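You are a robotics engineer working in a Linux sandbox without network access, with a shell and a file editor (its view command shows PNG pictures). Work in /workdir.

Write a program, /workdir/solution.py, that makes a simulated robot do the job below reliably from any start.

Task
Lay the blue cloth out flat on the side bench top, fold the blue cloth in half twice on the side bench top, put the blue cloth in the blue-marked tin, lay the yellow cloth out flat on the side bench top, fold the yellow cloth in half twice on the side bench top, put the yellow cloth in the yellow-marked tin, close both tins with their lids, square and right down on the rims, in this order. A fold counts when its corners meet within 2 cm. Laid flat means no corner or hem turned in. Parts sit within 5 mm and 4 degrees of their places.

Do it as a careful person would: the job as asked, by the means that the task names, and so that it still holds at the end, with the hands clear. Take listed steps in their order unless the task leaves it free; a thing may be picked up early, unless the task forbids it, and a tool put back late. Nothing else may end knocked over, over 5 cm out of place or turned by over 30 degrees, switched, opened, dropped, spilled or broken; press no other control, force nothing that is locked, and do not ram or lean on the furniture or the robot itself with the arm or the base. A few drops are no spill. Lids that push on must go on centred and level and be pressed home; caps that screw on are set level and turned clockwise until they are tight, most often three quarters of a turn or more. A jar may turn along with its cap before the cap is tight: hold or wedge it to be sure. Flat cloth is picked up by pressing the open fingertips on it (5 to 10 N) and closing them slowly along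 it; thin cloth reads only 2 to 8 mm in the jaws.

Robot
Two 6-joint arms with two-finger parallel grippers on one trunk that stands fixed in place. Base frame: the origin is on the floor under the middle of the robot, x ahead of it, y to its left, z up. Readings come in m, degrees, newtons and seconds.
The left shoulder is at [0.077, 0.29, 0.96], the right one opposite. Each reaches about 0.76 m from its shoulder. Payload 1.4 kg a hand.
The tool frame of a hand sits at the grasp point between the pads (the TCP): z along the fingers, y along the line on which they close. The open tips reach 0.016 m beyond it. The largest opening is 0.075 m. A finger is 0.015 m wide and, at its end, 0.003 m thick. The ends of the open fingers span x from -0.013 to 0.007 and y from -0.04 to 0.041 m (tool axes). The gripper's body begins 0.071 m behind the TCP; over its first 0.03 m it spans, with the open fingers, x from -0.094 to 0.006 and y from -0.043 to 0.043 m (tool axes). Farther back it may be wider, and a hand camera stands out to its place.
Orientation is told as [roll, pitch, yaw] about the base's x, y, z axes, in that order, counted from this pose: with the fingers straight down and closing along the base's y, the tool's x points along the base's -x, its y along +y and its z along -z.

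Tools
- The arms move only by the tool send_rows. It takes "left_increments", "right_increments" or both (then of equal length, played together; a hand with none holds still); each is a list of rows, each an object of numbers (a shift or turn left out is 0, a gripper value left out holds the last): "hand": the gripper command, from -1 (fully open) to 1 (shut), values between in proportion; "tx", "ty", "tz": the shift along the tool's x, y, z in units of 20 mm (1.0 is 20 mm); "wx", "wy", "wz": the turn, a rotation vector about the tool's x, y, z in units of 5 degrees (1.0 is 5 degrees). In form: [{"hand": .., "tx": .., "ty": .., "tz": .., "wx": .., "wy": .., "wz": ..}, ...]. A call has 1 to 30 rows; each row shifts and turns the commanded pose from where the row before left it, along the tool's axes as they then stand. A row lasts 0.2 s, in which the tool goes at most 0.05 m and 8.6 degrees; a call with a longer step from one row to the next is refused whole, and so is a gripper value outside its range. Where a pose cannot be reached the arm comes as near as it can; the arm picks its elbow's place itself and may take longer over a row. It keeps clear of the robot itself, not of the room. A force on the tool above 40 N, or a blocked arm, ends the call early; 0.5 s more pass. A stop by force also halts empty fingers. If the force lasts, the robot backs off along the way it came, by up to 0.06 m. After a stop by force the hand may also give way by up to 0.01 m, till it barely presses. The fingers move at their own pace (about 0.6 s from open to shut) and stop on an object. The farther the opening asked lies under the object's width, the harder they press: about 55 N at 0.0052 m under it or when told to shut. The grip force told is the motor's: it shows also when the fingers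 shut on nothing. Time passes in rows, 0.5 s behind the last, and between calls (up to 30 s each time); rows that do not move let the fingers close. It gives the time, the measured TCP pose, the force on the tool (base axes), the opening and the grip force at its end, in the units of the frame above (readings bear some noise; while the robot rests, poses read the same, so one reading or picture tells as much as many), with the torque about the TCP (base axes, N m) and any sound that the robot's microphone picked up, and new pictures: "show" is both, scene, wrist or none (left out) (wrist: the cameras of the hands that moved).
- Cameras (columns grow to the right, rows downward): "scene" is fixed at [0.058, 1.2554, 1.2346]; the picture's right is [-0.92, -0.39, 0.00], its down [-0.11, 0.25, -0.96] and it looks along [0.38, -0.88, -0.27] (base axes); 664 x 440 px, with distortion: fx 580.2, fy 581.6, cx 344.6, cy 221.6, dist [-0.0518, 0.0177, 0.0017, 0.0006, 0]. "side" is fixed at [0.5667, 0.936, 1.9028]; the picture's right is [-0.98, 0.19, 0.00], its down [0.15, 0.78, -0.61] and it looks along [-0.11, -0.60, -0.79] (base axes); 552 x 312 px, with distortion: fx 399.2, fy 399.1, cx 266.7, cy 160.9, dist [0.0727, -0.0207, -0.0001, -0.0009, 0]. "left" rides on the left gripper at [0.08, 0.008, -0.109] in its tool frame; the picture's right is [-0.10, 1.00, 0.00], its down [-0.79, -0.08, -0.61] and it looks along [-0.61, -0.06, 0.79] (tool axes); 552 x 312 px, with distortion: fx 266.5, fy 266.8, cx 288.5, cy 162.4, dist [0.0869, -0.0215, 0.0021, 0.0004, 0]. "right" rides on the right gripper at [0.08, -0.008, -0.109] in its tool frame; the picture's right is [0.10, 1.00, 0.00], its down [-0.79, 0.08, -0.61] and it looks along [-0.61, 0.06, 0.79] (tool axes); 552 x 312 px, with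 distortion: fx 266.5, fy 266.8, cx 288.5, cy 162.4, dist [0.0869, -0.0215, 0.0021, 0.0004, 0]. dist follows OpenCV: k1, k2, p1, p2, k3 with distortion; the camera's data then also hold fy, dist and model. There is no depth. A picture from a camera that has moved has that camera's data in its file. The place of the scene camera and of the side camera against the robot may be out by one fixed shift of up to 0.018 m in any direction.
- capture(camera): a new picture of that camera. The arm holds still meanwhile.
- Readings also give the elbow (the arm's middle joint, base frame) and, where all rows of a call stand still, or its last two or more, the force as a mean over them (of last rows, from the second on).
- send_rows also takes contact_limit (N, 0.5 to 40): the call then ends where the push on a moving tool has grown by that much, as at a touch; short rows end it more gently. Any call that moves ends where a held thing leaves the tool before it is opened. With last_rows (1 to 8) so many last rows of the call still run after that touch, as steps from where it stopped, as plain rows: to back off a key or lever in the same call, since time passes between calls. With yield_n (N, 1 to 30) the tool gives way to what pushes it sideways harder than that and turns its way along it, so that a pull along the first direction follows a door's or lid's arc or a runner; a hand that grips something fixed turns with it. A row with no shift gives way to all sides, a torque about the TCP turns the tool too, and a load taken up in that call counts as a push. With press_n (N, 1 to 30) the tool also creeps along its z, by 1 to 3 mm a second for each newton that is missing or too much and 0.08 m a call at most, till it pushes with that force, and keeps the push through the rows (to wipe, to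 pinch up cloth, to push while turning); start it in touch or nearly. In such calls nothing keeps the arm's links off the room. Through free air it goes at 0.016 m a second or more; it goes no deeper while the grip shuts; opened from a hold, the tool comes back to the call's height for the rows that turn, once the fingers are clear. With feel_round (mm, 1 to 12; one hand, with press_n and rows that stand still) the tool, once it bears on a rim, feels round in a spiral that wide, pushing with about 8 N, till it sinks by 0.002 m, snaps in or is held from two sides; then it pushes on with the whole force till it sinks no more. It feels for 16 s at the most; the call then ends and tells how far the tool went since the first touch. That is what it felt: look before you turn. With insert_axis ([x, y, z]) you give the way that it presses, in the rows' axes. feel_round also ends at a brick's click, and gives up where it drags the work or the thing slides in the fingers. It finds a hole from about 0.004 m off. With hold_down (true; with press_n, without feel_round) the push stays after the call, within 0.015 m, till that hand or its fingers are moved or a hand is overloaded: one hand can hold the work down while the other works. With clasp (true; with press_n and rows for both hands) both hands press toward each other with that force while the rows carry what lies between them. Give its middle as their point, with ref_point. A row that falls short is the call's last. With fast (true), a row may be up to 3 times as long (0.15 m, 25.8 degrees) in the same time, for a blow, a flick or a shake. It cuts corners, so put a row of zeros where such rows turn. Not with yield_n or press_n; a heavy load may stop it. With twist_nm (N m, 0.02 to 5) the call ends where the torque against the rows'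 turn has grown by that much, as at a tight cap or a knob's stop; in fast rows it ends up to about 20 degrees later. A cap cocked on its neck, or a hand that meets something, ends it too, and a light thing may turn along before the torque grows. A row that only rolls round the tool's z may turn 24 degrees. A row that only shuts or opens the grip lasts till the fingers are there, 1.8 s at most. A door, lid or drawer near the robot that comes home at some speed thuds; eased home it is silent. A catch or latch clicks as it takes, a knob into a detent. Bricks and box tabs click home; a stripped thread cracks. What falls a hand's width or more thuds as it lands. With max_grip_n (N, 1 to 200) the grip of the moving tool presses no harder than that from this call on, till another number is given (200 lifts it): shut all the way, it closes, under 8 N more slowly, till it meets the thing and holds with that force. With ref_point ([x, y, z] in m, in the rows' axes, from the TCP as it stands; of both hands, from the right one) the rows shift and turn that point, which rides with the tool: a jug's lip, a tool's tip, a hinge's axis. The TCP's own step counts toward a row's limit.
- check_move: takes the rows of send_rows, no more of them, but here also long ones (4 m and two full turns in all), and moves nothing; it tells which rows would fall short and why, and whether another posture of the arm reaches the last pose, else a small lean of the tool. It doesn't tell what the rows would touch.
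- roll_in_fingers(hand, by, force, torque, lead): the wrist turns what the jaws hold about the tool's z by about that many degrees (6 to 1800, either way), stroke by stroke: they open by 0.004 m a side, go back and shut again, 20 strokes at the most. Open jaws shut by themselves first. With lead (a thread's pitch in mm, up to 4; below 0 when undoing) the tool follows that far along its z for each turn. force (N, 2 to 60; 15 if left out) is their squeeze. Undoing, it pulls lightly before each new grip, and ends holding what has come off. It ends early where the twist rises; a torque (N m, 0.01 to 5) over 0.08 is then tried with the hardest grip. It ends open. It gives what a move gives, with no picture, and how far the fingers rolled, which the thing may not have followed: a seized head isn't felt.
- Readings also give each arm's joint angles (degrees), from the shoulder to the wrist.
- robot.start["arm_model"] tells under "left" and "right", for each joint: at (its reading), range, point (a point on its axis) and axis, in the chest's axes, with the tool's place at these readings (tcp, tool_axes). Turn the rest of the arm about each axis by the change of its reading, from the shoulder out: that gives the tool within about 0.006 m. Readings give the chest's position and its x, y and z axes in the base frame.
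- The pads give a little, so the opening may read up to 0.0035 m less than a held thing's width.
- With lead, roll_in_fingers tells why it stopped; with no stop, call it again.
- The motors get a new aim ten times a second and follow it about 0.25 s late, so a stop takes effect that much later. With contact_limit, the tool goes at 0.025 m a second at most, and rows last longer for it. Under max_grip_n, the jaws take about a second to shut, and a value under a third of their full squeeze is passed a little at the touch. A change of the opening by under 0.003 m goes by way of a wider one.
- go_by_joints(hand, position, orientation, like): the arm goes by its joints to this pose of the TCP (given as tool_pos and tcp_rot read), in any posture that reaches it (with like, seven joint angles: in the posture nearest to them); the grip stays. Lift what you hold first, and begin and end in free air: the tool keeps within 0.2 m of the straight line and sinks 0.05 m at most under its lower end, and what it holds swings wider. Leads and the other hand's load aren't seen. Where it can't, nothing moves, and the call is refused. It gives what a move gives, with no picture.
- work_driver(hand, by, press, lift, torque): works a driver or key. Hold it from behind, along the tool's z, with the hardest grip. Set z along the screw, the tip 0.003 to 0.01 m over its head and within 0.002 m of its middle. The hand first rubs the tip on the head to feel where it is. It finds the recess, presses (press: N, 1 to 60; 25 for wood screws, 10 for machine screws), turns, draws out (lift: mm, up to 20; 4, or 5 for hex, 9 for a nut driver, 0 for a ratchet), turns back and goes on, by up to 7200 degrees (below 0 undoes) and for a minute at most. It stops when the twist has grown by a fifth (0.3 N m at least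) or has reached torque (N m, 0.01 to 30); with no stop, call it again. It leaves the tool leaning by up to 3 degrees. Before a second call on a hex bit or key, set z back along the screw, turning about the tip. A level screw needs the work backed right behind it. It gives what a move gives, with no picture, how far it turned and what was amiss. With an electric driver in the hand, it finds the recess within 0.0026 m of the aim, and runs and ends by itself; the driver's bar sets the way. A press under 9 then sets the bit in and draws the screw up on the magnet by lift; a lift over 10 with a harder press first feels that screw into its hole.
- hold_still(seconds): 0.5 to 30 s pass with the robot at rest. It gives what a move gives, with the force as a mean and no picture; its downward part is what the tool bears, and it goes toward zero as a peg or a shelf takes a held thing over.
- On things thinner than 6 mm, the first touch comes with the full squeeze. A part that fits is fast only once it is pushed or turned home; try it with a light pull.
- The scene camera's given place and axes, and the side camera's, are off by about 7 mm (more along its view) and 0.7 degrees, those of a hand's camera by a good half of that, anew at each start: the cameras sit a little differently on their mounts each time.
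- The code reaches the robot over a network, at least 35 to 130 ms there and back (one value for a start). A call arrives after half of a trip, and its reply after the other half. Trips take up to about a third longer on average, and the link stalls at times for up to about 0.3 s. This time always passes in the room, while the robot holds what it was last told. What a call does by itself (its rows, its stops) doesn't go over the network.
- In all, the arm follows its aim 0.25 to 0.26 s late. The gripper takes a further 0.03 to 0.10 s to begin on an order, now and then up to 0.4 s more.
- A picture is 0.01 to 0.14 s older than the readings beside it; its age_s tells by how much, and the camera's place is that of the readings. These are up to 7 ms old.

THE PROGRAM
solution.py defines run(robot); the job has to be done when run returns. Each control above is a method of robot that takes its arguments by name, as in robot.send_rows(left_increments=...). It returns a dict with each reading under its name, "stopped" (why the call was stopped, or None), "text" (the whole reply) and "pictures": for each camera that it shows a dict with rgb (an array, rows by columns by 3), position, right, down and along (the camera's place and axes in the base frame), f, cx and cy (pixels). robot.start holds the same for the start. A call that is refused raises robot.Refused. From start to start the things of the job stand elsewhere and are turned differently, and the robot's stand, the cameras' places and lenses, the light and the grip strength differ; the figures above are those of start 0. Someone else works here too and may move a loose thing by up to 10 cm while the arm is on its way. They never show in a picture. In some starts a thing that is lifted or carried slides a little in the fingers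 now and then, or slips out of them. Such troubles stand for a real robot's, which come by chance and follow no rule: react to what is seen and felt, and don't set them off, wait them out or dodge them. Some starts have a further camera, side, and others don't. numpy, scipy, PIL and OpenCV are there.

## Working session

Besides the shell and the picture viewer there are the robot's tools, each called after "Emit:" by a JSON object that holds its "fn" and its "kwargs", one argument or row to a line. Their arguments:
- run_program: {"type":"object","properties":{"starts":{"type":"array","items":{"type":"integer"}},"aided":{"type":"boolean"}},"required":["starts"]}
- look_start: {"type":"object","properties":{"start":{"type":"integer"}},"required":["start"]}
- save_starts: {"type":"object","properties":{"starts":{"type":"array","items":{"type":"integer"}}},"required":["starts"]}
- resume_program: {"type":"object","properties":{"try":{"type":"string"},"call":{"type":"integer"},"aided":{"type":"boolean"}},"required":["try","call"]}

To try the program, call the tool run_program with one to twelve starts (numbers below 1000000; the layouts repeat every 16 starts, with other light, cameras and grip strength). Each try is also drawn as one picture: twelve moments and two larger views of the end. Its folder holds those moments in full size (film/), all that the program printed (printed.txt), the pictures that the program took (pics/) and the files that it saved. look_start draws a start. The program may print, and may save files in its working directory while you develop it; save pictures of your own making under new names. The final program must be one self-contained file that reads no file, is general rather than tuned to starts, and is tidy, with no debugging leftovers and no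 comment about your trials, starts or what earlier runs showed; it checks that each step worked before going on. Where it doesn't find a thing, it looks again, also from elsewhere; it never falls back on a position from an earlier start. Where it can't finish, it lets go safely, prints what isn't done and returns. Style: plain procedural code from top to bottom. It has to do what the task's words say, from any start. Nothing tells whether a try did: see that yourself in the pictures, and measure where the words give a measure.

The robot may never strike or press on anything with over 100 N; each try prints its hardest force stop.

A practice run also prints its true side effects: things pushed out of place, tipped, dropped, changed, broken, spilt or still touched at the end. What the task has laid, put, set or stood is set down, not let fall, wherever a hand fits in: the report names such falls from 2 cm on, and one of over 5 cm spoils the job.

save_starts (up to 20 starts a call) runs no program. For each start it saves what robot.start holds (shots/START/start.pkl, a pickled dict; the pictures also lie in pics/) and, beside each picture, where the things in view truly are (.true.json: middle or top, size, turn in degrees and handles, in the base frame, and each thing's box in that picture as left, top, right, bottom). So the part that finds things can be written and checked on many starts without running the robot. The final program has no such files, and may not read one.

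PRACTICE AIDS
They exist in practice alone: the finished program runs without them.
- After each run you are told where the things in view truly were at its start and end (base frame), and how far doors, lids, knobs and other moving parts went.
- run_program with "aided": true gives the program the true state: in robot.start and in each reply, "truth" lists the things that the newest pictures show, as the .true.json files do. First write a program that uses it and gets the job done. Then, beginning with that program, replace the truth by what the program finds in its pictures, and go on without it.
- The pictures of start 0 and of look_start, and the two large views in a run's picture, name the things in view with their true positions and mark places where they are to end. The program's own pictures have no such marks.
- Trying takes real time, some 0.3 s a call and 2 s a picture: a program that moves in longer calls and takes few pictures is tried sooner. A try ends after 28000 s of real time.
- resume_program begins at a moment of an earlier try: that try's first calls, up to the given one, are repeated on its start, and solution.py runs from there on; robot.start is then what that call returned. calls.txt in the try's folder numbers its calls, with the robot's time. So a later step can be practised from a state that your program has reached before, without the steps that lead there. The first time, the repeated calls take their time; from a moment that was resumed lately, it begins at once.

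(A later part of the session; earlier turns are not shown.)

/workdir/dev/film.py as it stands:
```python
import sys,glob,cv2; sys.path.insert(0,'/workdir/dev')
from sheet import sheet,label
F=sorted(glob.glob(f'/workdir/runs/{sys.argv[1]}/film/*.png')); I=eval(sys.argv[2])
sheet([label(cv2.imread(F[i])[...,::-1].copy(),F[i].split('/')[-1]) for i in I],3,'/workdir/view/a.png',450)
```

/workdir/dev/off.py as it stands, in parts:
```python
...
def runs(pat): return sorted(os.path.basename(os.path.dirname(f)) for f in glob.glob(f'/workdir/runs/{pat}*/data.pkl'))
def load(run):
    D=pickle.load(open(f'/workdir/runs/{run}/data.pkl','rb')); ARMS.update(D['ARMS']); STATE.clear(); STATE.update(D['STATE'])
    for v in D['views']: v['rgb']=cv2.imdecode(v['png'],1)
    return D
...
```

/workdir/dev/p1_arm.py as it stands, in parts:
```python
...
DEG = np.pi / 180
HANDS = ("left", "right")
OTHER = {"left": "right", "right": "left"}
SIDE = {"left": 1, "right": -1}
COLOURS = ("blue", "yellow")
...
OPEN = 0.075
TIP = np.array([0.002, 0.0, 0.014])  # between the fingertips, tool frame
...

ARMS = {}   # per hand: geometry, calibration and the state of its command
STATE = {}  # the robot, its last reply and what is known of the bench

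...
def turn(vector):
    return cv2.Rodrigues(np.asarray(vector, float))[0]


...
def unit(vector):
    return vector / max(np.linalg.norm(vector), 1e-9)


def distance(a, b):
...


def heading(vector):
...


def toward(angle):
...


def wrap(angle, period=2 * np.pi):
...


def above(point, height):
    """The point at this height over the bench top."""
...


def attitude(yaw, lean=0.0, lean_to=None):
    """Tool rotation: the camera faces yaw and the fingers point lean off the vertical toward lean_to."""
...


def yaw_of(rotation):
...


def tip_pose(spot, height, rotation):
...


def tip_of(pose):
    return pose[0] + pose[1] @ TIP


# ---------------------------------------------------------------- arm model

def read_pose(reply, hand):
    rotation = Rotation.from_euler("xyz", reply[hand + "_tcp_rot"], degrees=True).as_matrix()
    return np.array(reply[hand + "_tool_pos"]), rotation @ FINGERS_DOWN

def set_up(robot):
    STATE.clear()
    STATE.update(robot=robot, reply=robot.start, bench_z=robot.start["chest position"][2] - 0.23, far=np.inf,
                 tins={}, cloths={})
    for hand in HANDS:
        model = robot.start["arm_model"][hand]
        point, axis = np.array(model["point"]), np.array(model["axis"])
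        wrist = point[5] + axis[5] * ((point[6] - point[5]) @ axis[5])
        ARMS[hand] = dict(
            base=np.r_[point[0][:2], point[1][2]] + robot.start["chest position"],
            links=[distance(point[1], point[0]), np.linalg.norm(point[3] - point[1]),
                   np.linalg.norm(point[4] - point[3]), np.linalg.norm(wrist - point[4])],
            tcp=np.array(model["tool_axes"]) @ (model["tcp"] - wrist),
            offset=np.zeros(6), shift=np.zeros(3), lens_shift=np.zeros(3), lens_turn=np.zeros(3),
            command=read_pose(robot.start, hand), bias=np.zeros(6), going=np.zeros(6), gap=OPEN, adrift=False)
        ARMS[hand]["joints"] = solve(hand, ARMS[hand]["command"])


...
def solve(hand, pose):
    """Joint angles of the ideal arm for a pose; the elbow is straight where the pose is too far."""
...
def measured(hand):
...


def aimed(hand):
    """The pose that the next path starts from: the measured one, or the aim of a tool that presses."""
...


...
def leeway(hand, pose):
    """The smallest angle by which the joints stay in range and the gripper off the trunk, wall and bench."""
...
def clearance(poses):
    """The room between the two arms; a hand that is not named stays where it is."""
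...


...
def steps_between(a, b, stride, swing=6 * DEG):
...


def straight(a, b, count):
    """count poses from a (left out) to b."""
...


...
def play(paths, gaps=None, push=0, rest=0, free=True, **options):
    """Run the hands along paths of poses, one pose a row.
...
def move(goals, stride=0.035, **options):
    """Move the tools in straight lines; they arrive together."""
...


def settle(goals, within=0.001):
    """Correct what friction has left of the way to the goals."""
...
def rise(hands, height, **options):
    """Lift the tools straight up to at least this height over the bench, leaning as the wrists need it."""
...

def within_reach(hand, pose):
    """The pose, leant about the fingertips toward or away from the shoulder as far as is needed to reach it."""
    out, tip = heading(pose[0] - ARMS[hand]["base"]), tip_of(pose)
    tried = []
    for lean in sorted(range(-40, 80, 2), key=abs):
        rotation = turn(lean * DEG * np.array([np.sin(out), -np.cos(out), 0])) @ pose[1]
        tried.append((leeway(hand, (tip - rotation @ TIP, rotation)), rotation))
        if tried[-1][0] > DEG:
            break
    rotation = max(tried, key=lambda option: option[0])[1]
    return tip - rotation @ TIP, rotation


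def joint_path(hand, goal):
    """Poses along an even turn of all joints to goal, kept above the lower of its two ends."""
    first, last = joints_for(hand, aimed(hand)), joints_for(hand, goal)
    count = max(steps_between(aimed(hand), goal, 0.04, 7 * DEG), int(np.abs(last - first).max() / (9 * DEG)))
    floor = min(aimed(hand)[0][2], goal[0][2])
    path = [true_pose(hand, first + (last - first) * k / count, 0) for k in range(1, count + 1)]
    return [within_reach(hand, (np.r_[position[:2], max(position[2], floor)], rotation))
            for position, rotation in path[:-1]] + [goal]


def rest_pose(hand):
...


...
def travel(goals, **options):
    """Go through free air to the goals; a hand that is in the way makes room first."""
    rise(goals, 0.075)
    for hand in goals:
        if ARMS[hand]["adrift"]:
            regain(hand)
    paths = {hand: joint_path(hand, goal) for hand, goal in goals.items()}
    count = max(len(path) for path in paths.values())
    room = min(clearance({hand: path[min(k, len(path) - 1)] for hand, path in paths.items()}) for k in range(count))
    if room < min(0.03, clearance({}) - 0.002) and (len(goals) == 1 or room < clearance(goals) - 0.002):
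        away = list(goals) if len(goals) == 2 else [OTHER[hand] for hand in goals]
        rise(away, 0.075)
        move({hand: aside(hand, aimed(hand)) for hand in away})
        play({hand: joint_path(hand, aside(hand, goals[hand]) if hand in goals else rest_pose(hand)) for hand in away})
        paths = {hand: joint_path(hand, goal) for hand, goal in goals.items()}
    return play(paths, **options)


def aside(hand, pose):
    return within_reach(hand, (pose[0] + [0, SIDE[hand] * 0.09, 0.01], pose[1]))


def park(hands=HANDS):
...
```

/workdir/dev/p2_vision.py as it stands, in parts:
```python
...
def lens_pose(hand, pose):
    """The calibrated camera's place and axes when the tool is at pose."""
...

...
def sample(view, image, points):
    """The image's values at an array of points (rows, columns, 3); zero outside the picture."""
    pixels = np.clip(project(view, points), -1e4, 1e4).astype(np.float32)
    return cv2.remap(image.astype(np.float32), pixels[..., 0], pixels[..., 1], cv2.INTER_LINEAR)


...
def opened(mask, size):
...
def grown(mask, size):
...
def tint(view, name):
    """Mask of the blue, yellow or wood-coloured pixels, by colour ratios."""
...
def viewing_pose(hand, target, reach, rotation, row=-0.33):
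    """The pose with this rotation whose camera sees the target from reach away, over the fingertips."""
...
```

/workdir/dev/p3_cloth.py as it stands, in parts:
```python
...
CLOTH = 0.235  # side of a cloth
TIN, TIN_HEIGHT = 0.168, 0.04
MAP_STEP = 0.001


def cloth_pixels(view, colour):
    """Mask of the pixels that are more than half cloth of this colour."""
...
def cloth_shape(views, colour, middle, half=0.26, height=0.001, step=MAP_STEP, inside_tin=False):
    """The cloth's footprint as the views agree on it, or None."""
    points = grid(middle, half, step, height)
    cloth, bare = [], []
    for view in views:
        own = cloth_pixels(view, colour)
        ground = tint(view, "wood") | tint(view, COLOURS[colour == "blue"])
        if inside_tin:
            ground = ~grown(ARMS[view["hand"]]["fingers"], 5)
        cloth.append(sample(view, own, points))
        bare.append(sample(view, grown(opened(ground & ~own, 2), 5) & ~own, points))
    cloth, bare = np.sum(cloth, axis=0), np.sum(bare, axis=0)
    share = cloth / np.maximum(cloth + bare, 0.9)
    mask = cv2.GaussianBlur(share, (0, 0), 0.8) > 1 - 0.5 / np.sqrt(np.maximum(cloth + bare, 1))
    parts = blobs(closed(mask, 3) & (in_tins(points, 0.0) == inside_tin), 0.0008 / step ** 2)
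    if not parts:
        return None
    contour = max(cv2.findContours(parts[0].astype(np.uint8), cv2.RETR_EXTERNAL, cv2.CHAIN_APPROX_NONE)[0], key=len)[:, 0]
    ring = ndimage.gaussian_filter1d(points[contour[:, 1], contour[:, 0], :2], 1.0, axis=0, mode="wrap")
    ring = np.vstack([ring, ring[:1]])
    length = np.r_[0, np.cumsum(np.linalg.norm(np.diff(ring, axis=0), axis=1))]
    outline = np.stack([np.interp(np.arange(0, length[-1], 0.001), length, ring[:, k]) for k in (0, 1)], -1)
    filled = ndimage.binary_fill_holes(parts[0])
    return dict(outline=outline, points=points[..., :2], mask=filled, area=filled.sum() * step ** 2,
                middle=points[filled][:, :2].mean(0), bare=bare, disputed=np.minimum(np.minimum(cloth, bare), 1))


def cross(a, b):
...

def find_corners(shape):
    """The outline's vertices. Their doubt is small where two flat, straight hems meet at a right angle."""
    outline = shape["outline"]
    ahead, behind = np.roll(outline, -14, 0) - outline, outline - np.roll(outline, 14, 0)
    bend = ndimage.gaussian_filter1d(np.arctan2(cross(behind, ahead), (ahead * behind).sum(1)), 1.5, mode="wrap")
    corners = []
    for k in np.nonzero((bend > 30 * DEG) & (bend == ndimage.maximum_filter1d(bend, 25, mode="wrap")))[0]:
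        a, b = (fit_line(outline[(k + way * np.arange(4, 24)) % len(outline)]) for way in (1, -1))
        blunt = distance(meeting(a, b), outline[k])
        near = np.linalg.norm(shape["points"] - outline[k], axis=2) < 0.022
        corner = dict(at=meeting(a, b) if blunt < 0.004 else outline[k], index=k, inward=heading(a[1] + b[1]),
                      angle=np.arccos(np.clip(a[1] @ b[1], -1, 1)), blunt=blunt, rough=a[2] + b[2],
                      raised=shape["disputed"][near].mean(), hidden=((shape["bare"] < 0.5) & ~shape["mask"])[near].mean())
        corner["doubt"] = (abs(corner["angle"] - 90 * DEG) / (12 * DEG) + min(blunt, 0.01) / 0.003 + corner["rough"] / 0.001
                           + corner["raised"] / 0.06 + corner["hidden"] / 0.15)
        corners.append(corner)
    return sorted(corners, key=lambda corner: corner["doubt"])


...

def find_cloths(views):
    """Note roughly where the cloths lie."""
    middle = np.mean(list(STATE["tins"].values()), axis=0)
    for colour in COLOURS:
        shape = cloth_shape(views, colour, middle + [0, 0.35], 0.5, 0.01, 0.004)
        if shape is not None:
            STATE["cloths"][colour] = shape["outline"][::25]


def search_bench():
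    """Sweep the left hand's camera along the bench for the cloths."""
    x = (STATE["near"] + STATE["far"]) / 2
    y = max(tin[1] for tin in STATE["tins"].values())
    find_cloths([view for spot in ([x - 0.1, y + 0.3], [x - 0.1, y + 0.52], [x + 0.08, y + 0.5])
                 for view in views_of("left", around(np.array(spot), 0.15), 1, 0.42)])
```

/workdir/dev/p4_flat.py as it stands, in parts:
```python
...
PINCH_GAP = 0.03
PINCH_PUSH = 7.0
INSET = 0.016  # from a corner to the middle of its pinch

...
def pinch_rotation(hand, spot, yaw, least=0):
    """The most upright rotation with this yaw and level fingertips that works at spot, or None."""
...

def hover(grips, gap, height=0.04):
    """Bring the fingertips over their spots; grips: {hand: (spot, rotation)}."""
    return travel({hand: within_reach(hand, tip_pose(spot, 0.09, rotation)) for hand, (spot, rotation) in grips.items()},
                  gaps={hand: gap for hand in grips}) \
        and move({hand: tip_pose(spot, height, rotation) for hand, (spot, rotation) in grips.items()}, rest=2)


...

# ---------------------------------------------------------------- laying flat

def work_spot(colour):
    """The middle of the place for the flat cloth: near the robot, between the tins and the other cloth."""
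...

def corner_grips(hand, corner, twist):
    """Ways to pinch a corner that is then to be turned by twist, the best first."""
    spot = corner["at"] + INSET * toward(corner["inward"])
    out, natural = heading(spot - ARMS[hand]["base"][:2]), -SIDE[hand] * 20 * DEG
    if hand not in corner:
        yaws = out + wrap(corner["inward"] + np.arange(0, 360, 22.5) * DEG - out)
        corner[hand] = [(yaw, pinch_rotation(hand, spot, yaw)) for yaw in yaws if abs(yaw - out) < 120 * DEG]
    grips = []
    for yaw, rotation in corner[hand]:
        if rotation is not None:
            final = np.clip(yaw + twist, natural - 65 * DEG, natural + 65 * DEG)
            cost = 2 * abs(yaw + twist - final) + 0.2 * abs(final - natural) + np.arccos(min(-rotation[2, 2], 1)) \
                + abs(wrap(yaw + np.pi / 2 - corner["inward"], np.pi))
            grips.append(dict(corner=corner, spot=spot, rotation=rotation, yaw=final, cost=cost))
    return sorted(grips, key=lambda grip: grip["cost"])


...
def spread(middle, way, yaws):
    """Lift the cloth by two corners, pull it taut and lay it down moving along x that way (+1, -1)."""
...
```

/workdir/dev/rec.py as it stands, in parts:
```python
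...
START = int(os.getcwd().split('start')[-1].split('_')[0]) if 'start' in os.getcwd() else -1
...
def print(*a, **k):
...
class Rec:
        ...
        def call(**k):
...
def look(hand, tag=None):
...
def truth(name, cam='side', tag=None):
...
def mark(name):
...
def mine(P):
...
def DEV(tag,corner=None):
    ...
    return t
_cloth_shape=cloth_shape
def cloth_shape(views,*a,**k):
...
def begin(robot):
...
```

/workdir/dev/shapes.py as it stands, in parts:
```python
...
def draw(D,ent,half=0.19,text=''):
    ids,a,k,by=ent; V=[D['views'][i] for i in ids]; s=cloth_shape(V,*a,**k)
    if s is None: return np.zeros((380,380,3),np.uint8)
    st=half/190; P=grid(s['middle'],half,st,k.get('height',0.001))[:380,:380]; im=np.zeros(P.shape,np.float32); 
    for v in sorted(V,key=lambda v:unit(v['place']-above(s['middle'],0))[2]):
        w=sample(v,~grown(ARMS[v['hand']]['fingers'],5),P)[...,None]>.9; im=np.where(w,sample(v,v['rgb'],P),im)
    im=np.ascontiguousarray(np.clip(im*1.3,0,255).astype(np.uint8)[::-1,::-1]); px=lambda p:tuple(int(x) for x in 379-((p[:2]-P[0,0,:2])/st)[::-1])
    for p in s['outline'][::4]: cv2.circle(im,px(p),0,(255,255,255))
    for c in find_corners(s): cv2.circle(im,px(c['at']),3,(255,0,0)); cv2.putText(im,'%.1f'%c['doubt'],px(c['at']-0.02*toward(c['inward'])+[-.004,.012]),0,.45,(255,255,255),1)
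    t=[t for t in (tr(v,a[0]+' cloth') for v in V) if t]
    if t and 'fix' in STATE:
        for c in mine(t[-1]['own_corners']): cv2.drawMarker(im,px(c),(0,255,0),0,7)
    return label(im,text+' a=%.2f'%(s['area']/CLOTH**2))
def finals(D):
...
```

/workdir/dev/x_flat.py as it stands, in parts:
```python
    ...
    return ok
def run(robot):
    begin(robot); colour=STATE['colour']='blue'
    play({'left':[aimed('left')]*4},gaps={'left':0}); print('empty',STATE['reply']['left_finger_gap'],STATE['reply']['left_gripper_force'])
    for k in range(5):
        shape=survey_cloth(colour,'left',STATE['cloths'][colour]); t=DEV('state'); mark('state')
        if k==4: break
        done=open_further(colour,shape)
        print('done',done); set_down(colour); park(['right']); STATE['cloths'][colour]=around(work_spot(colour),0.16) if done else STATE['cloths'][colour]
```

```bash
cd /workdir/dev
python3 - <<'E'
s=open('p1_arm.py').read()
a=s.index('def within_reach'); b=s.index('def joint_path')
s=s[:a]+'''def within_reach(hand, pose):
    """The pose, leant toward or away from the shoulder as far as is needed to reach it."""
    tried = []
    for lean in sorted(range(-40, 80, 2), key=abs):
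        option = leant(pose, lean * DEG, heading(pose[0] - ARMS[hand]["base"]))
        tried.append((leeway(hand, option), option))
        if tried[-1][0] > DEG:
            break
    return max(tried, key=lambda each: each[0])[1]


def apart(poses):
    """The poses within reach; two hands lean away from each other as far as they need to."""
    way = heading(tip_of(poses["right"]) - tip_of(poses["left"])) if len(poses) == 2 else 0
    for lean in np.arange(0, 45, 3) * DEG:
        option = {hand: within_reach(hand, leant(pose, SIDE[hand] * lean, way)) for hand, pose in poses.items()}
        if len(poses) == 1 or clearance(option) > ARM_ROOM:
            break
    return option


'''+s[b:]
s=s.replace('''def tip_of(pose):
    return pose[0] + pose[1] @ TIP
''','''def tip_of(pose):
    return pose[0] + pose[1] @ TIP


def leant(pose, lean, lean_to):
    """The pose tilted about its fingertips, so that the fingers point more toward lean_to."""
    rotation = turn(lean * np.array([np.sin(lean_to), -np.cos(lean_to), 0])) @ pose[1]
    return tip_of(pose) - rotation @ TIP, rotation
''')
s=s.replace('''
ARMS = {}''','''ARM_ROOM = 0.028  # to be kept between the arms

ARMS = {}''')
a=s.index('    if room < min(0.03'); b=s.index('def aside')
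s=s[:a]+'''    if room < min(ARM_ROOM, clearance({}) - 0.002):
        idle = [hand for hand in HANDS if hand not in goals and ARMS[hand]["gap"] > 0]
        rise(idle, 0.075)
        move({hand: aside(hand, aimed(hand)) for hand in idle or goals})
        play({hand: joint_path(hand, rest_pose(hand) if idle else aside(hand, goals[hand])) for hand in idle or goals})
        paths = {hand: joint_path(hand, goal) for hand, goal in goals.items()}
    return play(paths, **options)


'''+s[b:]
s=s.replace("a hand that is in the way makes room first","an empty hand that is in the way makes room first")
open('p1_arm.py','w').write(s)

s=open('p3_cloth.py').read()
a=s.index('def find_corners'); b=s.index('def find_cloths')
s=s[:a]+'''def along_ring(values, width, axis=0):
    return ndimage.gaussian_filter1d(np.asarray(values, float), width, axis=axis, mode="wrap")


def stitch_brightness(view, colour):
    """A picture in which the pale thread stands out from the cloth."""
    return np.log(view["rgb"] @ ([0.6, 0.4, 0.0] if colour == "blue" else [0.0, 0.3, 0.7]) + 5)


def stitching(view, colour, outline):
    """For each point of the outline, the contrast of a hem's seam just inside it, and how well the view shows that."""
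    tangent = np.roll(outline, -4, 0) - np.roll(outline, 4, 0)
    inward = np.c_[-tangent[:, 1], tangent[:, 0], np.zeros(len(outline))] / np.linalg.norm(tangent, axis=1)[:, None]
    points = np.c_[outline, np.full(len(outline), STATE["bench_z"] + 0.001)]
    depths = np.arange(-0.008, 0.008, 0.0005)[:, None, None]
    cloth = cloth_pixels(view, colour)
    edge = along_ring(0.008 - sample(view, cloth, points + depths * inward).sum(0) * 0.0005, 2)
    across = points + (depths + 0.006 + edge[:, None]) * inward
    shown = sample(view, ~grown(ARMS[view["hand"]]["fingers"], 5), across).min(0) * (np.abs(edge) < 0.007)
    profile = along_ring(sample(view, stitch_brightness(view, colour), across), 4, axis=1)
    ridge = (profile[11:19] - np.maximum(profile[6:14], profile[16:24])).max(0)
    way = view["place"] - points
    return ridge, ndimage.minimum_filter1d(shown, 13, mode="wrap") * way[:, 2] * 0.25 ** 3 / (way * way).sum(1) ** 2


def read_hems(shape, views, colour):
    """Mark the points of the outline that are hem and not fold."""
    ridge, weight = np.array([stitching(view, colour, shape["outline"]) for view in views]).transpose(1, 0, 2)
    shape["shown"] = weight.sum(0)
    shape["seam"] = (np.clip(ridge / SEAM[colour], -1, 3) * weight).sum(0) / (shape["shown"] + 0.01)
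    shape["hem"] = shape["seam"] > 0.8


def find_vertices(shape):
    """Indices of the outline's kinks, and the angle by which it turns left at each of its points."""
    outline = shape["outline"]
    ahead, behind = np.roll(outline, -12, 0) - outline, outline - np.roll(outline, 12, 0)
    bend = along_ring(np.arctan2(cross(behind, ahead), (ahead * behind).sum(1)), 1)
    size = np.abs(bend)
    return np.nonzero((size > 35 * DEG) & (size == ndimage.maximum_filter1d(size, 17, mode="wrap")))[0], bend


def find_corners(shape):
    """Indices of the cloth's own corners on the outline: two hems meet there at about a right angle."""
    vertices, bend = find_vertices(shape)
    return [k for k in vertices if 60 * DEG < bend[k] < 112 * DEG
            and all(shape["hem"].take(k + way * np.arange(8, 20), mode="wrap").mean() > 0.5 for way in (1, -1))]


def find_hems(shape):
    """Stretches (first index, last index) of the outline that run along one hem."""
    count = len(shape["outline"])
    hem = ndimage.grey_closing(shape["hem"].astype(np.uint8), 19, mode="wrap") > 0
    hem[find_vertices(shape)[0]] = False
    breaks = np.nonzero(~hem)[0]
    return [(first, last) for first, last in zip(breaks, np.roll(breaks, -1)) if (last - first) % count > 30]


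def plan_views(hand, targets, count, sharp):
    """Poses from which the hand's camera sees the targets steeply and from different sides; sharp asks for near ones."""
    rng = np.random.default_rng(int(STATE["reply"]["time"]))
    middle = (targets.min(0) + targets.max(0)) / 2
    points = np.c_[targets, np.full(len(targets), STATE["bench_z"])]
    out = heading(middle - ARMS[hand]["base"][:2])
    clear = np.pad(~grown(ARMS[hand]["fingers"], 25)[12:-12, 12:-12], 12).astype(np.float32)
    options = []
    for _ in range(2500):
        aim = above(middle + rng.uniform(0, 0.7) * (targets[rng.integers(len(targets))] - middle), 0)
        upright = aim, attitude(out + rng.uniform(-100, 100) * DEG, rng.uniform(-36, 10) * DEG)
        rotation = leant(upright, max(rng.uniform(-20, 45), 0) * DEG, out)[1]
        pose = viewing_pose(hand, aim, rng.uniform(0.21, 0.45), rotation, rng.uniform(-0.36, -0.2))
        if pose[0][2] < STATE["bench_z"] + 0.085 or leeway(hand, pose) < 2.5 * DEG:
            continue
        view = dict(ARMS[hand]["lens"])
        view["place"], view["axes"] = lens_pose(hand, pose)
        reach = np.linalg.norm(view["place"] - points, axis=1)
        steep = (view["place"][2] - aim[2]) / reach
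        options.append((pose, view["place"], sample(view, clear, points[None])[0] * steep * (0.21 / reach) ** (1.5 if sharp else 0.3)))
        if len(options) == 250:
            break
    poses, places, wanted = [], [], np.ones(len(targets))
    for _ in range(count if options else 0):
        pose, place, seen = max(options, key=lambda o: (o[2] @ wanted) * (0.1 + min([0.12] + [distance(o[1], p) for p in places])))
        poses.append(pose)
        places.append(place)
        wanted *= np.exp(-2.5 * seen)
    poses.sort(key=lambda pose: solve(hand, pose)[5])
    return poses if ARMS[hand]["joints"][5] < 0 else poses[::-1]


def views_of(hand, targets, count, sharp=False):
    return [look(hand) for pose in plan_views(hand, targets, count, sharp) if travel({hand: pose}, gaps={hand: OPEN}, rest=2)]


def around(middle, radius):
    return np.array([middle[:2] + radius * toward(angle) for angle in np.arange(0, 360, 20) * DEG])


def survey_cloth(colour, height=0.001):
    """Look at the cloth until all of its outline has been seen from close by."""
    targets, views, shape = STATE["cloths"][colour], [], None
    for count in (2, 3, 2, 2):
        views += views_of("left", targets, count, shape is not None)
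        middle, rough = (targets.mean(0), True) if shape is None else (shape["middle"], False)
        shape = cloth_shape(views, colour, middle, height=height) if views else None
        if shape is None:
            search_bench()
            targets = STATE["cloths"][colour]
            continue
        read_hems(shape, views, colour)
        STATE["cloths"][colour] = targets = shape["outline"][::20]
        if not rough:
            targets = shape["outline"][shape["shown"] < 0.05][::8]
            if len(targets) < 8:
                break
    return shape


'''+s[b:]
s=s.replace('''around(np.array(spot), 0.15), 1, 0.42)''','''around(np.array(spot), 0.15), 1)''')
s=s.replace('''MAP_STEP = 0.001
''','''MAP_STEP = 0.001
SEAM = {"blue": 0.04, "yellow": 0.025}  # least contrast of the seam along a hem
''')
s=s.replace(''', bare=bare, disputed=np.minimum(np.minimum(cloth, bare), 1))''',''', bare=bare)''')
open('p3_cloth.py','w').write(s)
s=open('p2_vision.py').read()
s=s.replace("image.astype(np.float32), pixels","image.astype(np.float32, copy=False), pixels"); open('p2_vision.py','w').write(s)

s=open('p4_flat.py').read()
s=s.replace('''PINCH_PUSH = 7.0
INSET = 0.016  # from a corner to the middle of its pinch''','''PINCH_PUSH = 4.0  # friction adds about as much again
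MARGIN = 0.007  # from the cloth's edge to a fingertip''')
a=s.index('def hover'); b=s.index('# ---------------------------------------------------------------- laying flat')
s=s[:a]+'''def find_bite(points, mask, target, yaw):
    """The outer and inner place nearest to the target for two fingertips that both stand on cloth, or None."""
    depth = ndimage.distance_transform_edt(mask) * MAP_STEP
    across = toward(yaw + np.pi / 2) * PINCH_GAP / 2
    rows, columns = np.round(across / MAP_STEP).astype(int)
    room = np.minimum(np.roll(depth, (rows, columns), (0, 1)), np.roll(depth, (-rows, -columns), (0, 1)))
    spots = points[(room >= MARGIN) & (np.linalg.norm(points - target, axis=2) < 0.04)]
    if not len(spots):
        return None
    spot = spots[np.linalg.norm(spots - target, axis=1).argmin()]
    return sorted([spot + across, spot - across], key=lambda tip: distance(tip, target))


def find_grips(hand, shape, target):
    """All ways for the hand to pinch the cloth next to the target, a point of its outline."""
    row, column = np.round((target - shape["points"][0, 0]) / MAP_STEP).astype(int)
    near = np.s_[max(row - 70, 0):row + 70, max(column - 70, 0):column + 70]
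    grips = []
    for yaw in heading(target - ARMS[hand]["base"][:2]) + np.arange(-105, 106, 15) * DEG:
        bite = find_bite(shape["points"][near], shape["mask"][near], target, yaw)
        rotation = None if bite is None else pinch_rotation(hand, np.mean(bite, axis=0), yaw)
        if rotation is not None:
            grips.append(dict(points=shape["points"][near], mask=shape["mask"][near], target=target, yaw=yaw, bite=bite,
                              rotation=rotation, cost=np.arccos(min(-rotation[2, 2], 1)) + distance(bite[0], target) / 0.02))
    return grips


def holds(hand):
    return STATE["reply"][hand + "_finger_gap"] > 0.0009


def pinch(hand, colour, grip):
    """Look at the place from close by, press the open fingertips on it and shut them; the inner one stays put."""
    rotation, spot = grip["rotation"], np.mean(grip["bite"], axis=0)
    if not (travel({hand: within_reach(hand, tip_pose(spot, 0.08, rotation))}, gaps={hand: PINCH_GAP})
            and move({hand: tip_pose(spot - 0.03 * toward(grip["yaw"]), 0.05, rotation)}, rest=2)):
        return False
    view = look(hand)
    level = np.dstack([grip["points"], np.full(grip["mask"].shape, STATE["bench_z"] + 0.001)])
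    own = cloth_pixels(view, colour)
    bare = sample(view, grown(opened(tint(view, "wood") & ~own, 3), 5) & ~own, level) > 0.5
    bite = find_bite(grip["points"], grown(grip["mask"], 5) & ~bare & (grip["mask"] | (sample(view, own, level) > 0.5)),
                     grip["target"], grip["yaw"])
    if bite is None or distance(np.mean(bite, axis=0), spot) > 0.015:
        print("the cloth isn't where it was seen")
        return False
    grip["bite"], spot = bite, np.mean(bite, axis=0)
    low = {hand: tip_pose(spot, 0.012, rotation)}
    play({hand: straight(aimed(hand), tip_pose(spot, 0.04, rotation), 2) + straight(tip_pose(spot, 0.04, rotation), low[hand], 3)}, rest=2)
    settle(low, 0.002)
    down = tip_pose(spot, 0, rotation)
    done = play({hand: straight(aimed(hand), down, 4) + [down] * 2 + straight(down, tip_pose(bite[1], 0, rotation), 5)},
                gaps={hand: np.r_[[PINCH_GAP] * 5, np.linspace(PINCH_GAP, 0, 6)]},
                push=[0, 0, 0, 0, PINCH_PUSH / 2, PINCH_PUSH], rest=2, free=False) and holds(hand)
    DEV(hand, grip)
    return done


def release(outward, push=0.0):
    """Open the fingers so that the outer one smooths the pinched cloth outward, and lift them."""
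    play({hand: [aimed(hand)] + [(aimed(hand)[0] + np.r_[way, 0] * PINCH_GAP * k / 8, aimed(hand)[1]) for k in range(5)]
          for hand, way in outward.items()},
         gaps={hand: np.r_[0, np.linspace(0, PINCH_GAP, 5)] for hand in outward}, push=push, free=False)
    rise(outward, 0.08, stride=0.02)


def carry(routes, stride=0.025, **options):
    """Move the fingertips in straight lines through poses, both hands in step; tell whether they still hold cloth."""
    paths = {hand: [] for hand in routes}
    last = {hand: aimed(hand) for hand in routes}
    for k in range(len(next(iter(routes.values())))):
        goals = apart({hand: route[k] for hand, route in routes.items()})
        count = max(steps_between(last[hand], goals[hand], stride) for hand in routes)
        for poses in zip(*(straight(last[hand], goals[hand], count) for hand in routes)):
            for hand, pose in apart(dict(zip(routes, poses))).items():
                paths[hand].append(pose)
        last = goals
    return play(paths, **options) and all(holds(hand) for hand in routes)


def here(hand, height, shift=0.0):
    """The hand's present pose, with the fingertips at this height and shifted."""
    return tip_pose(tip_of(aimed(hand))[:2] + shift, height, aimed(hand)[1])


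def set_down(colour):
    """Lower cloth that the hands may still hold on to the free part of the bench and let go."""
    shut = [hand for hand in HANDS if ARMS[hand]["gap"] == 0]
    if not shut:
        return
    tips = np.array([tip_of(measured(hand)) for hand in shut])
    if tips[:, 2].max() > STATE["bench_z"] + 0.1:
        shift = work_spot(colour) - tips[:, :2].mean(0)
        carry({hand: [here(hand, 0.25, shift), here(hand, 0.03, shift)] for hand in shut})
    elif any(holds(hand) for hand in shut):
        carry({hand: [here(hand, 0.008)] for hand in shut})
    release({hand: np.zeros(2) for hand in shut})


'''+s[b:]
s=s[:s.index('def corner_grips')]+'''def spread(middle, way, yaws, outward):
    """Lift the cloth with both hands, pull it taut and lay it down moving along x that way (+1, -1)."""
    def row(x, width, height):
        y = middle[1] + max(width - CLOTH + 0.03, 0) / 2
        return {hand: tip_pose([x, y + SIDE[hand] * width / 2], height, attitude(yaws[hand])) for hand in HANDS}

    def through(*rows):
        return {hand: [each[hand] for each in rows] for hand in HANDS}

    def span():
        return distance(*(tip_of(measured(hand)) for hand in HANDS))

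    first, last, high = middle[0] - way * (CLOTH / 2 + 0.07), middle[0] + way * (CLOTH / 2 - 0.02), CLOTH + 0.04
    if way > 0:
        first = max(first, STATE["near"] - 0.03, ARMS["left"]["base"][0] + 0.18)
    width = span()
    top = row(first, width, high)
    half = {hand: straight(here(hand, 0.18), top[hand], 2)[0] for hand in HANDS}
    between = (tip_of(half["left"]) - tip_of(half["right"])) * [1, 1, 0]
    half = {hand: (pose[0] + SIDE[hand] * (unit(between) * width - between) / 2, pose[1]) for hand, pose in half.items()}
    if not carry(through({hand: here(hand, 0.06) for hand in HANDS}, half, top), stride=0.03, free=False):
        return False
    while span() > width - 0.013 and width < 1.3 * CLOTH:
        width += 0.03
        if not carry(through(row(first, width, high)), stride=0.008, rest=2, free=False):
            return False
    print("taut at %.3f of %.3f" % (span(), width))
    DEV("taut")
    width = span()
    if not carry(through(row(first, width, high - 0.035), row(first + way * 0.07, width, CLOTH - 0.05),
                         row(last - way * 0.015, width, 0.025), row(last - way * 0.005, width, 0.012),
                         row(last, width, 0.006), row(last, width, 0.002)), stride=0.02, free=False):
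        return False
    release(outward)
    return True


def draw_out(colour, shape):
    """Lift the heap by a corner, or else by a tip of it, and trail it over the free part of the bench."""
    corners, (vertices, bend) = find_corners(shape), find_vertices(shape)
    options = [(grip["cost"] + 2 * (k not in corners) + (not shape["hem"][k]) + STATE["chance"].uniform(0, 0.7), grip)
               for k in list(vertices[bend[vertices] > 0]) + list(range(0, len(bend), 80))
               for grip in find_grips("left", shape, shape["outline"][k])]
    if not options or not pinch("left", colour, min(options, key=lambda option: option[0])[1]):
        return False
    tail, head = work_spot(colour) + [0.05, -0.1], work_spot(colour) + [-0.04, 0.17]
    rotation = attitude(np.clip(yaw_of(aimed("left")[1]), -50 * DEG, 20 * DEG))
    top = tip_pose(tail, 0.33, rotation)
    if not (carry({"left": [here("left", 0.05), here("left", 0.2, (shape["middle"] - tip_of(aimed("left"))[:2]) / 2),
                            straight(here("left", 0.33), top, 2)[0], top]}, stride=0.03, rest=3)
            and carry({"left": [tip_pose(0.8 * tail + 0.2 * head, 0.25, rotation), tip_pose(0.1 * tail + 0.9 * head, 0.03, rotation),
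                                tip_pose(head, 0.008, rotation)]}, free=False)):
        return False
    release({"left": unit(head - tail)})
    return True


def rated_pairs(shape):
    """Pairs (cost, index, index, shortfall) of outline points to spread the cloth by: ends of a hem, or far apart."""
    outline, corners, (vertices, bend) = shape["outline"], find_corners(shape), find_vertices(shape)
    pairs = []
    for first, last in find_hems(shape):
        length = (last - first) % len(outline) * 0.001
        if 0.13 < length < 1.1 * CLOTH:
            loose = [k not in corners for k in (first, last)]
            pairs.append((max(CLOTH - length, 0) / 0.025 + 1.5 * sum(loose), first, last, (CLOTH - length) * (loose[1] - loose[0])))
    for a, b in itertools.combinations(vertices[bend[vertices] > 0], 2):
        if distance(outline[a], outline[b]) > 0.16:
            pairs.append((10 - 8 * distance(outline[a], outline[b]) + sum(k not in corners for k in (a, b)), a, b, 0))
    return pairs


def tilted_away(hand, grips):
    """The pose in which a hand that holds its grip leaves room for the other one."""
    grip, other = grips[hand], grips[OTHER[hand]]
    for lean in (0, 12, 24, 36):
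        pose = within_reach(hand, leant(tip_pose(grip["bite"][1], 0.004, grip["rotation"]), lean * DEG,
                                        heading(other["bite"][1] - grip["bite"][1])))
        if all(clearance({hand: pose, OTHER[hand]: tip_pose(spot, height, other["rotation"])}) > ARM_ROOM for spot, height in
               ((other["bite"][1], 0), (other["bite"][1], 0.08), (other["bite"][1] - 0.03 * toward(other["yaw"]), 0.05))):
            return pose
    return None


def pinch_both(colour, grips):
    return pinch("left", colour, grips["left"]) \\
        and carry({"left": [tilted_away("left", grips) or here("left", 0.004)]}, free=False) \\
        and pinch("right", colour, grips["right"])


def plan_spread(shape):
    """The best grips for both hands, with how the cloth is to be turned and laid; None if there are none."""
    outline, options, known = shape["outline"], [], {}
    for cost, first, last, shortfall in sorted(rated_pairs(shape))[:8]:
        cost += STATE["chance"].uniform(0, 0.5)
        for a, b, shift in ((first, last, shortfall / 2), (last, first, -shortfall / 2)):
            twist = wrap(np.pi / 2 - heading(outline[a] - outline[b]))
            if abs(twist) > 115 * DEG:
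                continue
            for key in {("left", a), ("right", b)} - set(known):
                known[key] = find_grips(key[0], shape, outline[key[1]])
            way = 1 if cross(outline[a] - outline[b], shape["middle"] - outline[b]) > 0 else -1
            for pair in itertools.product(known["left", a], known["right", b]):
                wanted = np.array([grip["yaw"] + twist for grip in pair])
                yaws = np.clip(wanted, -60 * DEG, 60 * DEG)
                effort = sum(grip["cost"] for grip in pair) + (2 * abs(wanted - yaws) + 0.3 * abs(yaws)).sum() + abs(twist)
                options.append(dict(cost=cost + effort / 2, grips=dict(zip(HANDS, pair)), yaws=dict(zip(HANDS, yaws)),
                                    way=way, shift=shift))
    return next((plan for plan in sorted(options, key=lambda plan: plan["cost"])[:400] if tilted_away("left", plan["grips"])), None)


def open_further(colour, shape):
    plan = plan_spread(shape)
    if plan is None:
        return draw_out(colour, shape)
    print("plan: way", plan["way"], "cost %.1f" % plan["cost"], "yaws", np.round(np.array(list(plan["yaws"].values())) / DEG))
    outward = {hand: toward(heading(grip["bite"][0] - grip["bite"][1]) + plan["yaws"][hand] - grip["yaw"])
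               for hand, grip in plan["grips"].items()}
    return pinch_both(colour, plan["grips"]) \\
        and spread(work_spot(colour) + [0, plan["shift"]], plan["way"], plan["yaws"], outward)
'''
open('p4_flat.py','w').write(s)
s=open('p1_arm.py').read(); s=s.replace("tins={}, cloths={})","tins={}, cloths={}, chance=np.random.default_rng(0))"); open('p1_arm.py','w').write(s)
s=open('p3_cloth.py').read(); s=s.replace('rng = np.random.default_rng(int(STATE["reply"]["time"]))','rng = STATE["chance"]'); open('p3_cloth.py','w').write(s)

s=open('rec.py').read()
a=s.index('def DEV'); b=s.index('_cloth_shape=')
s=s[:a]+'''def DEV(tag,grip=None):
    t=truth(STATE['colour']+' cloth',tag=None if grip is not None else tag,cam='side' if grip is not None else 'scene') if 'fix' in STATE else None
    c=np.full((4,3),np.nan) if t is None else mine(t['own_corners'])
    if grip is not None:
        d=np.linalg.norm(c[:,:2]-grip['target'],axis=1); r=STATE['reply']
        print('  pinch',tag,np.round(grip['target'],2),'yaw %.0f lean %.0f'%(grip['yaw']/DEG,np.arccos(-grip['rotation'][2,2]*.99999)/DEG),'corner',d.argmin(),'off %.0f'%(d.min()*1e3),'F %.0f'%r[tag+'_contact_force'][2],'gap %.1f'%(r[tag+'_finger_gap']*1e3))
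    elif t is not None and tag!='taut': print(tag,'open',t['lies_open'],'top %.0f'%((t['top_z']-.73)*1e3),'sides',np.round(np.linalg.norm(c-np.roll(c,1,0),axis=1)*1e3),'diag',np.round(np.linalg.norm(c[:2]-c[2:],axis=1)*1e3),'z',np.round(c[:,2]*1e3))
    return t
'''+s[b:]
open('rec.py','w').write(s)
s=open('shapes.py').read()
a=s.index("    for p in s['outline'][::4]"); b=s.index("    t=[t for t in (tr")
s=s[:a]+'''    read_hems(s,V,a[0])
    for p,h in zip(s['outline'][::3],s['hem'][::3]): cv2.circle(im,px(p+0.004*unit(p-s['middle'])),1 if h else 0,(255,255,255) if h else (0,0,0))
    for k in find_vertices(s)[0]: cv2.circle(im,px(s['outline'][k]),7 if k in find_corners(s) else 2,(255,0,0))
'''+s[b:]
open('shapes.py','w').write(s)
open('x_flat.py','w').write('''
def run(robot):
    global PINCH_GAP
    PINCH_GAP=[0.024,0.032][START//2%2]
    begin(robot); colour=STATE['colour']=COLOURS[START%2]; print(colour,PINCH_GAP)
    for k in range(6):
        shape=survey_cloth(colour); t=DEV('state'); mark('state')
        if k==5: break
        done=open_further(colour,shape)
        set_down(colour); park(['right']); STATE['cloths'][colour]=around(work_spot(colour),0.16) if done else STATE['cloths'][colour]
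''')
E
python3 build.py x_flat; python3 shapes.py '009*' 'i>0' 6 250;  python3 - <<'E'
import sys; sys.path.insert(0,'/workdir/dev')
from shapes import *
import time
for r in runs('009')[:2]:
    D=load(r); STATE['chance']=np.random.default_rng(0)
    for ids,a,k,by in finals(D):
        V=[D['views'][i] for i in ids]; s=cloth_shape(V,*a,**k); read_hems(s,V,a[0]); t=time.time(); p=plan_spread(s); t1=time.time(); P=plan_views('left',s['outline'][::20],3,True); print(r,p and (p['way'],round(p['cost'],1),[(g['target'],round(g['yaw']/DEG)) for g in p['grips'].values()]),round(t1-t,1),round(time.time()-t1,1),np.array([lens_pose('left',q)[0][2]-.73 for q in P]))
E
```

```text
009_start0 (1, np.float64(10.7), [(array([0.365, 0.382]), 15), (array([0.402, 0.192]), 40)]) 0.2 0.1 [0.213 0.209 0.184]
009_start0 (1, np.float64(10.9), [(array([0.389, 0.252]), 22), (array([ 0.488, -0.003]), 20)]) 0.3 0.1 [0.233 0.216 0.232]
009_start0 (1, np.float64(10.8), [(array([0.407, 0.24 ]), 5), (array([0.45 , 0.006]), 8)]) 0.3 0.1 [0.218 0.186 0.214]
009_start0 (-1, np.float64(8.4), [(array([0.385, 0.279]), -34), (array([0.31 , 0.174]), 32)]) 0.4 0.1 [0.25  0.232 0.224]
009_start0 (-1, np.float64(5.0), [(array([0.34 , 0.127]), 13), (array([ 0.356, -0.037]), 12)]) 0.5 0.2 [0.179 0.25  0.243]
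009_start13 (-1, np.float64(6.3), [(array([0.361, 0.212]), 29), (array([0.397, 0.083]), 19)]) 0.3 0.1 [0.228 0.206 0.232]
009_start13 (-1, np.float64(10.4), [(array([0.378, 0.158]), 6), (array([ 0.412, -0.111]), 13)]) 0.3 0.2 [0.203 0.218 0.2  ]
009_start13 (1, np.float64(6.7), [(array([0.281, 0.014]), 53), (array([ 0.424, -0.078]), 61)]) 0.3 0.2 [0.164 0.219 0.193]
009_start13 (1, np.float64(10.8), [(array([0.35 , 0.154]), 33), (array([ 0.5  , -0.062]), 28)]) 0.2 0.2 [0.235 0.192 0.202]
009_start13 (-1, np.float64(3.1), [(array([ 0.335, -0.038]), 54), (array([ 0.498, -0.178]), 46)]) 0.4 0.2 [0.24  0.186 0.191]
```

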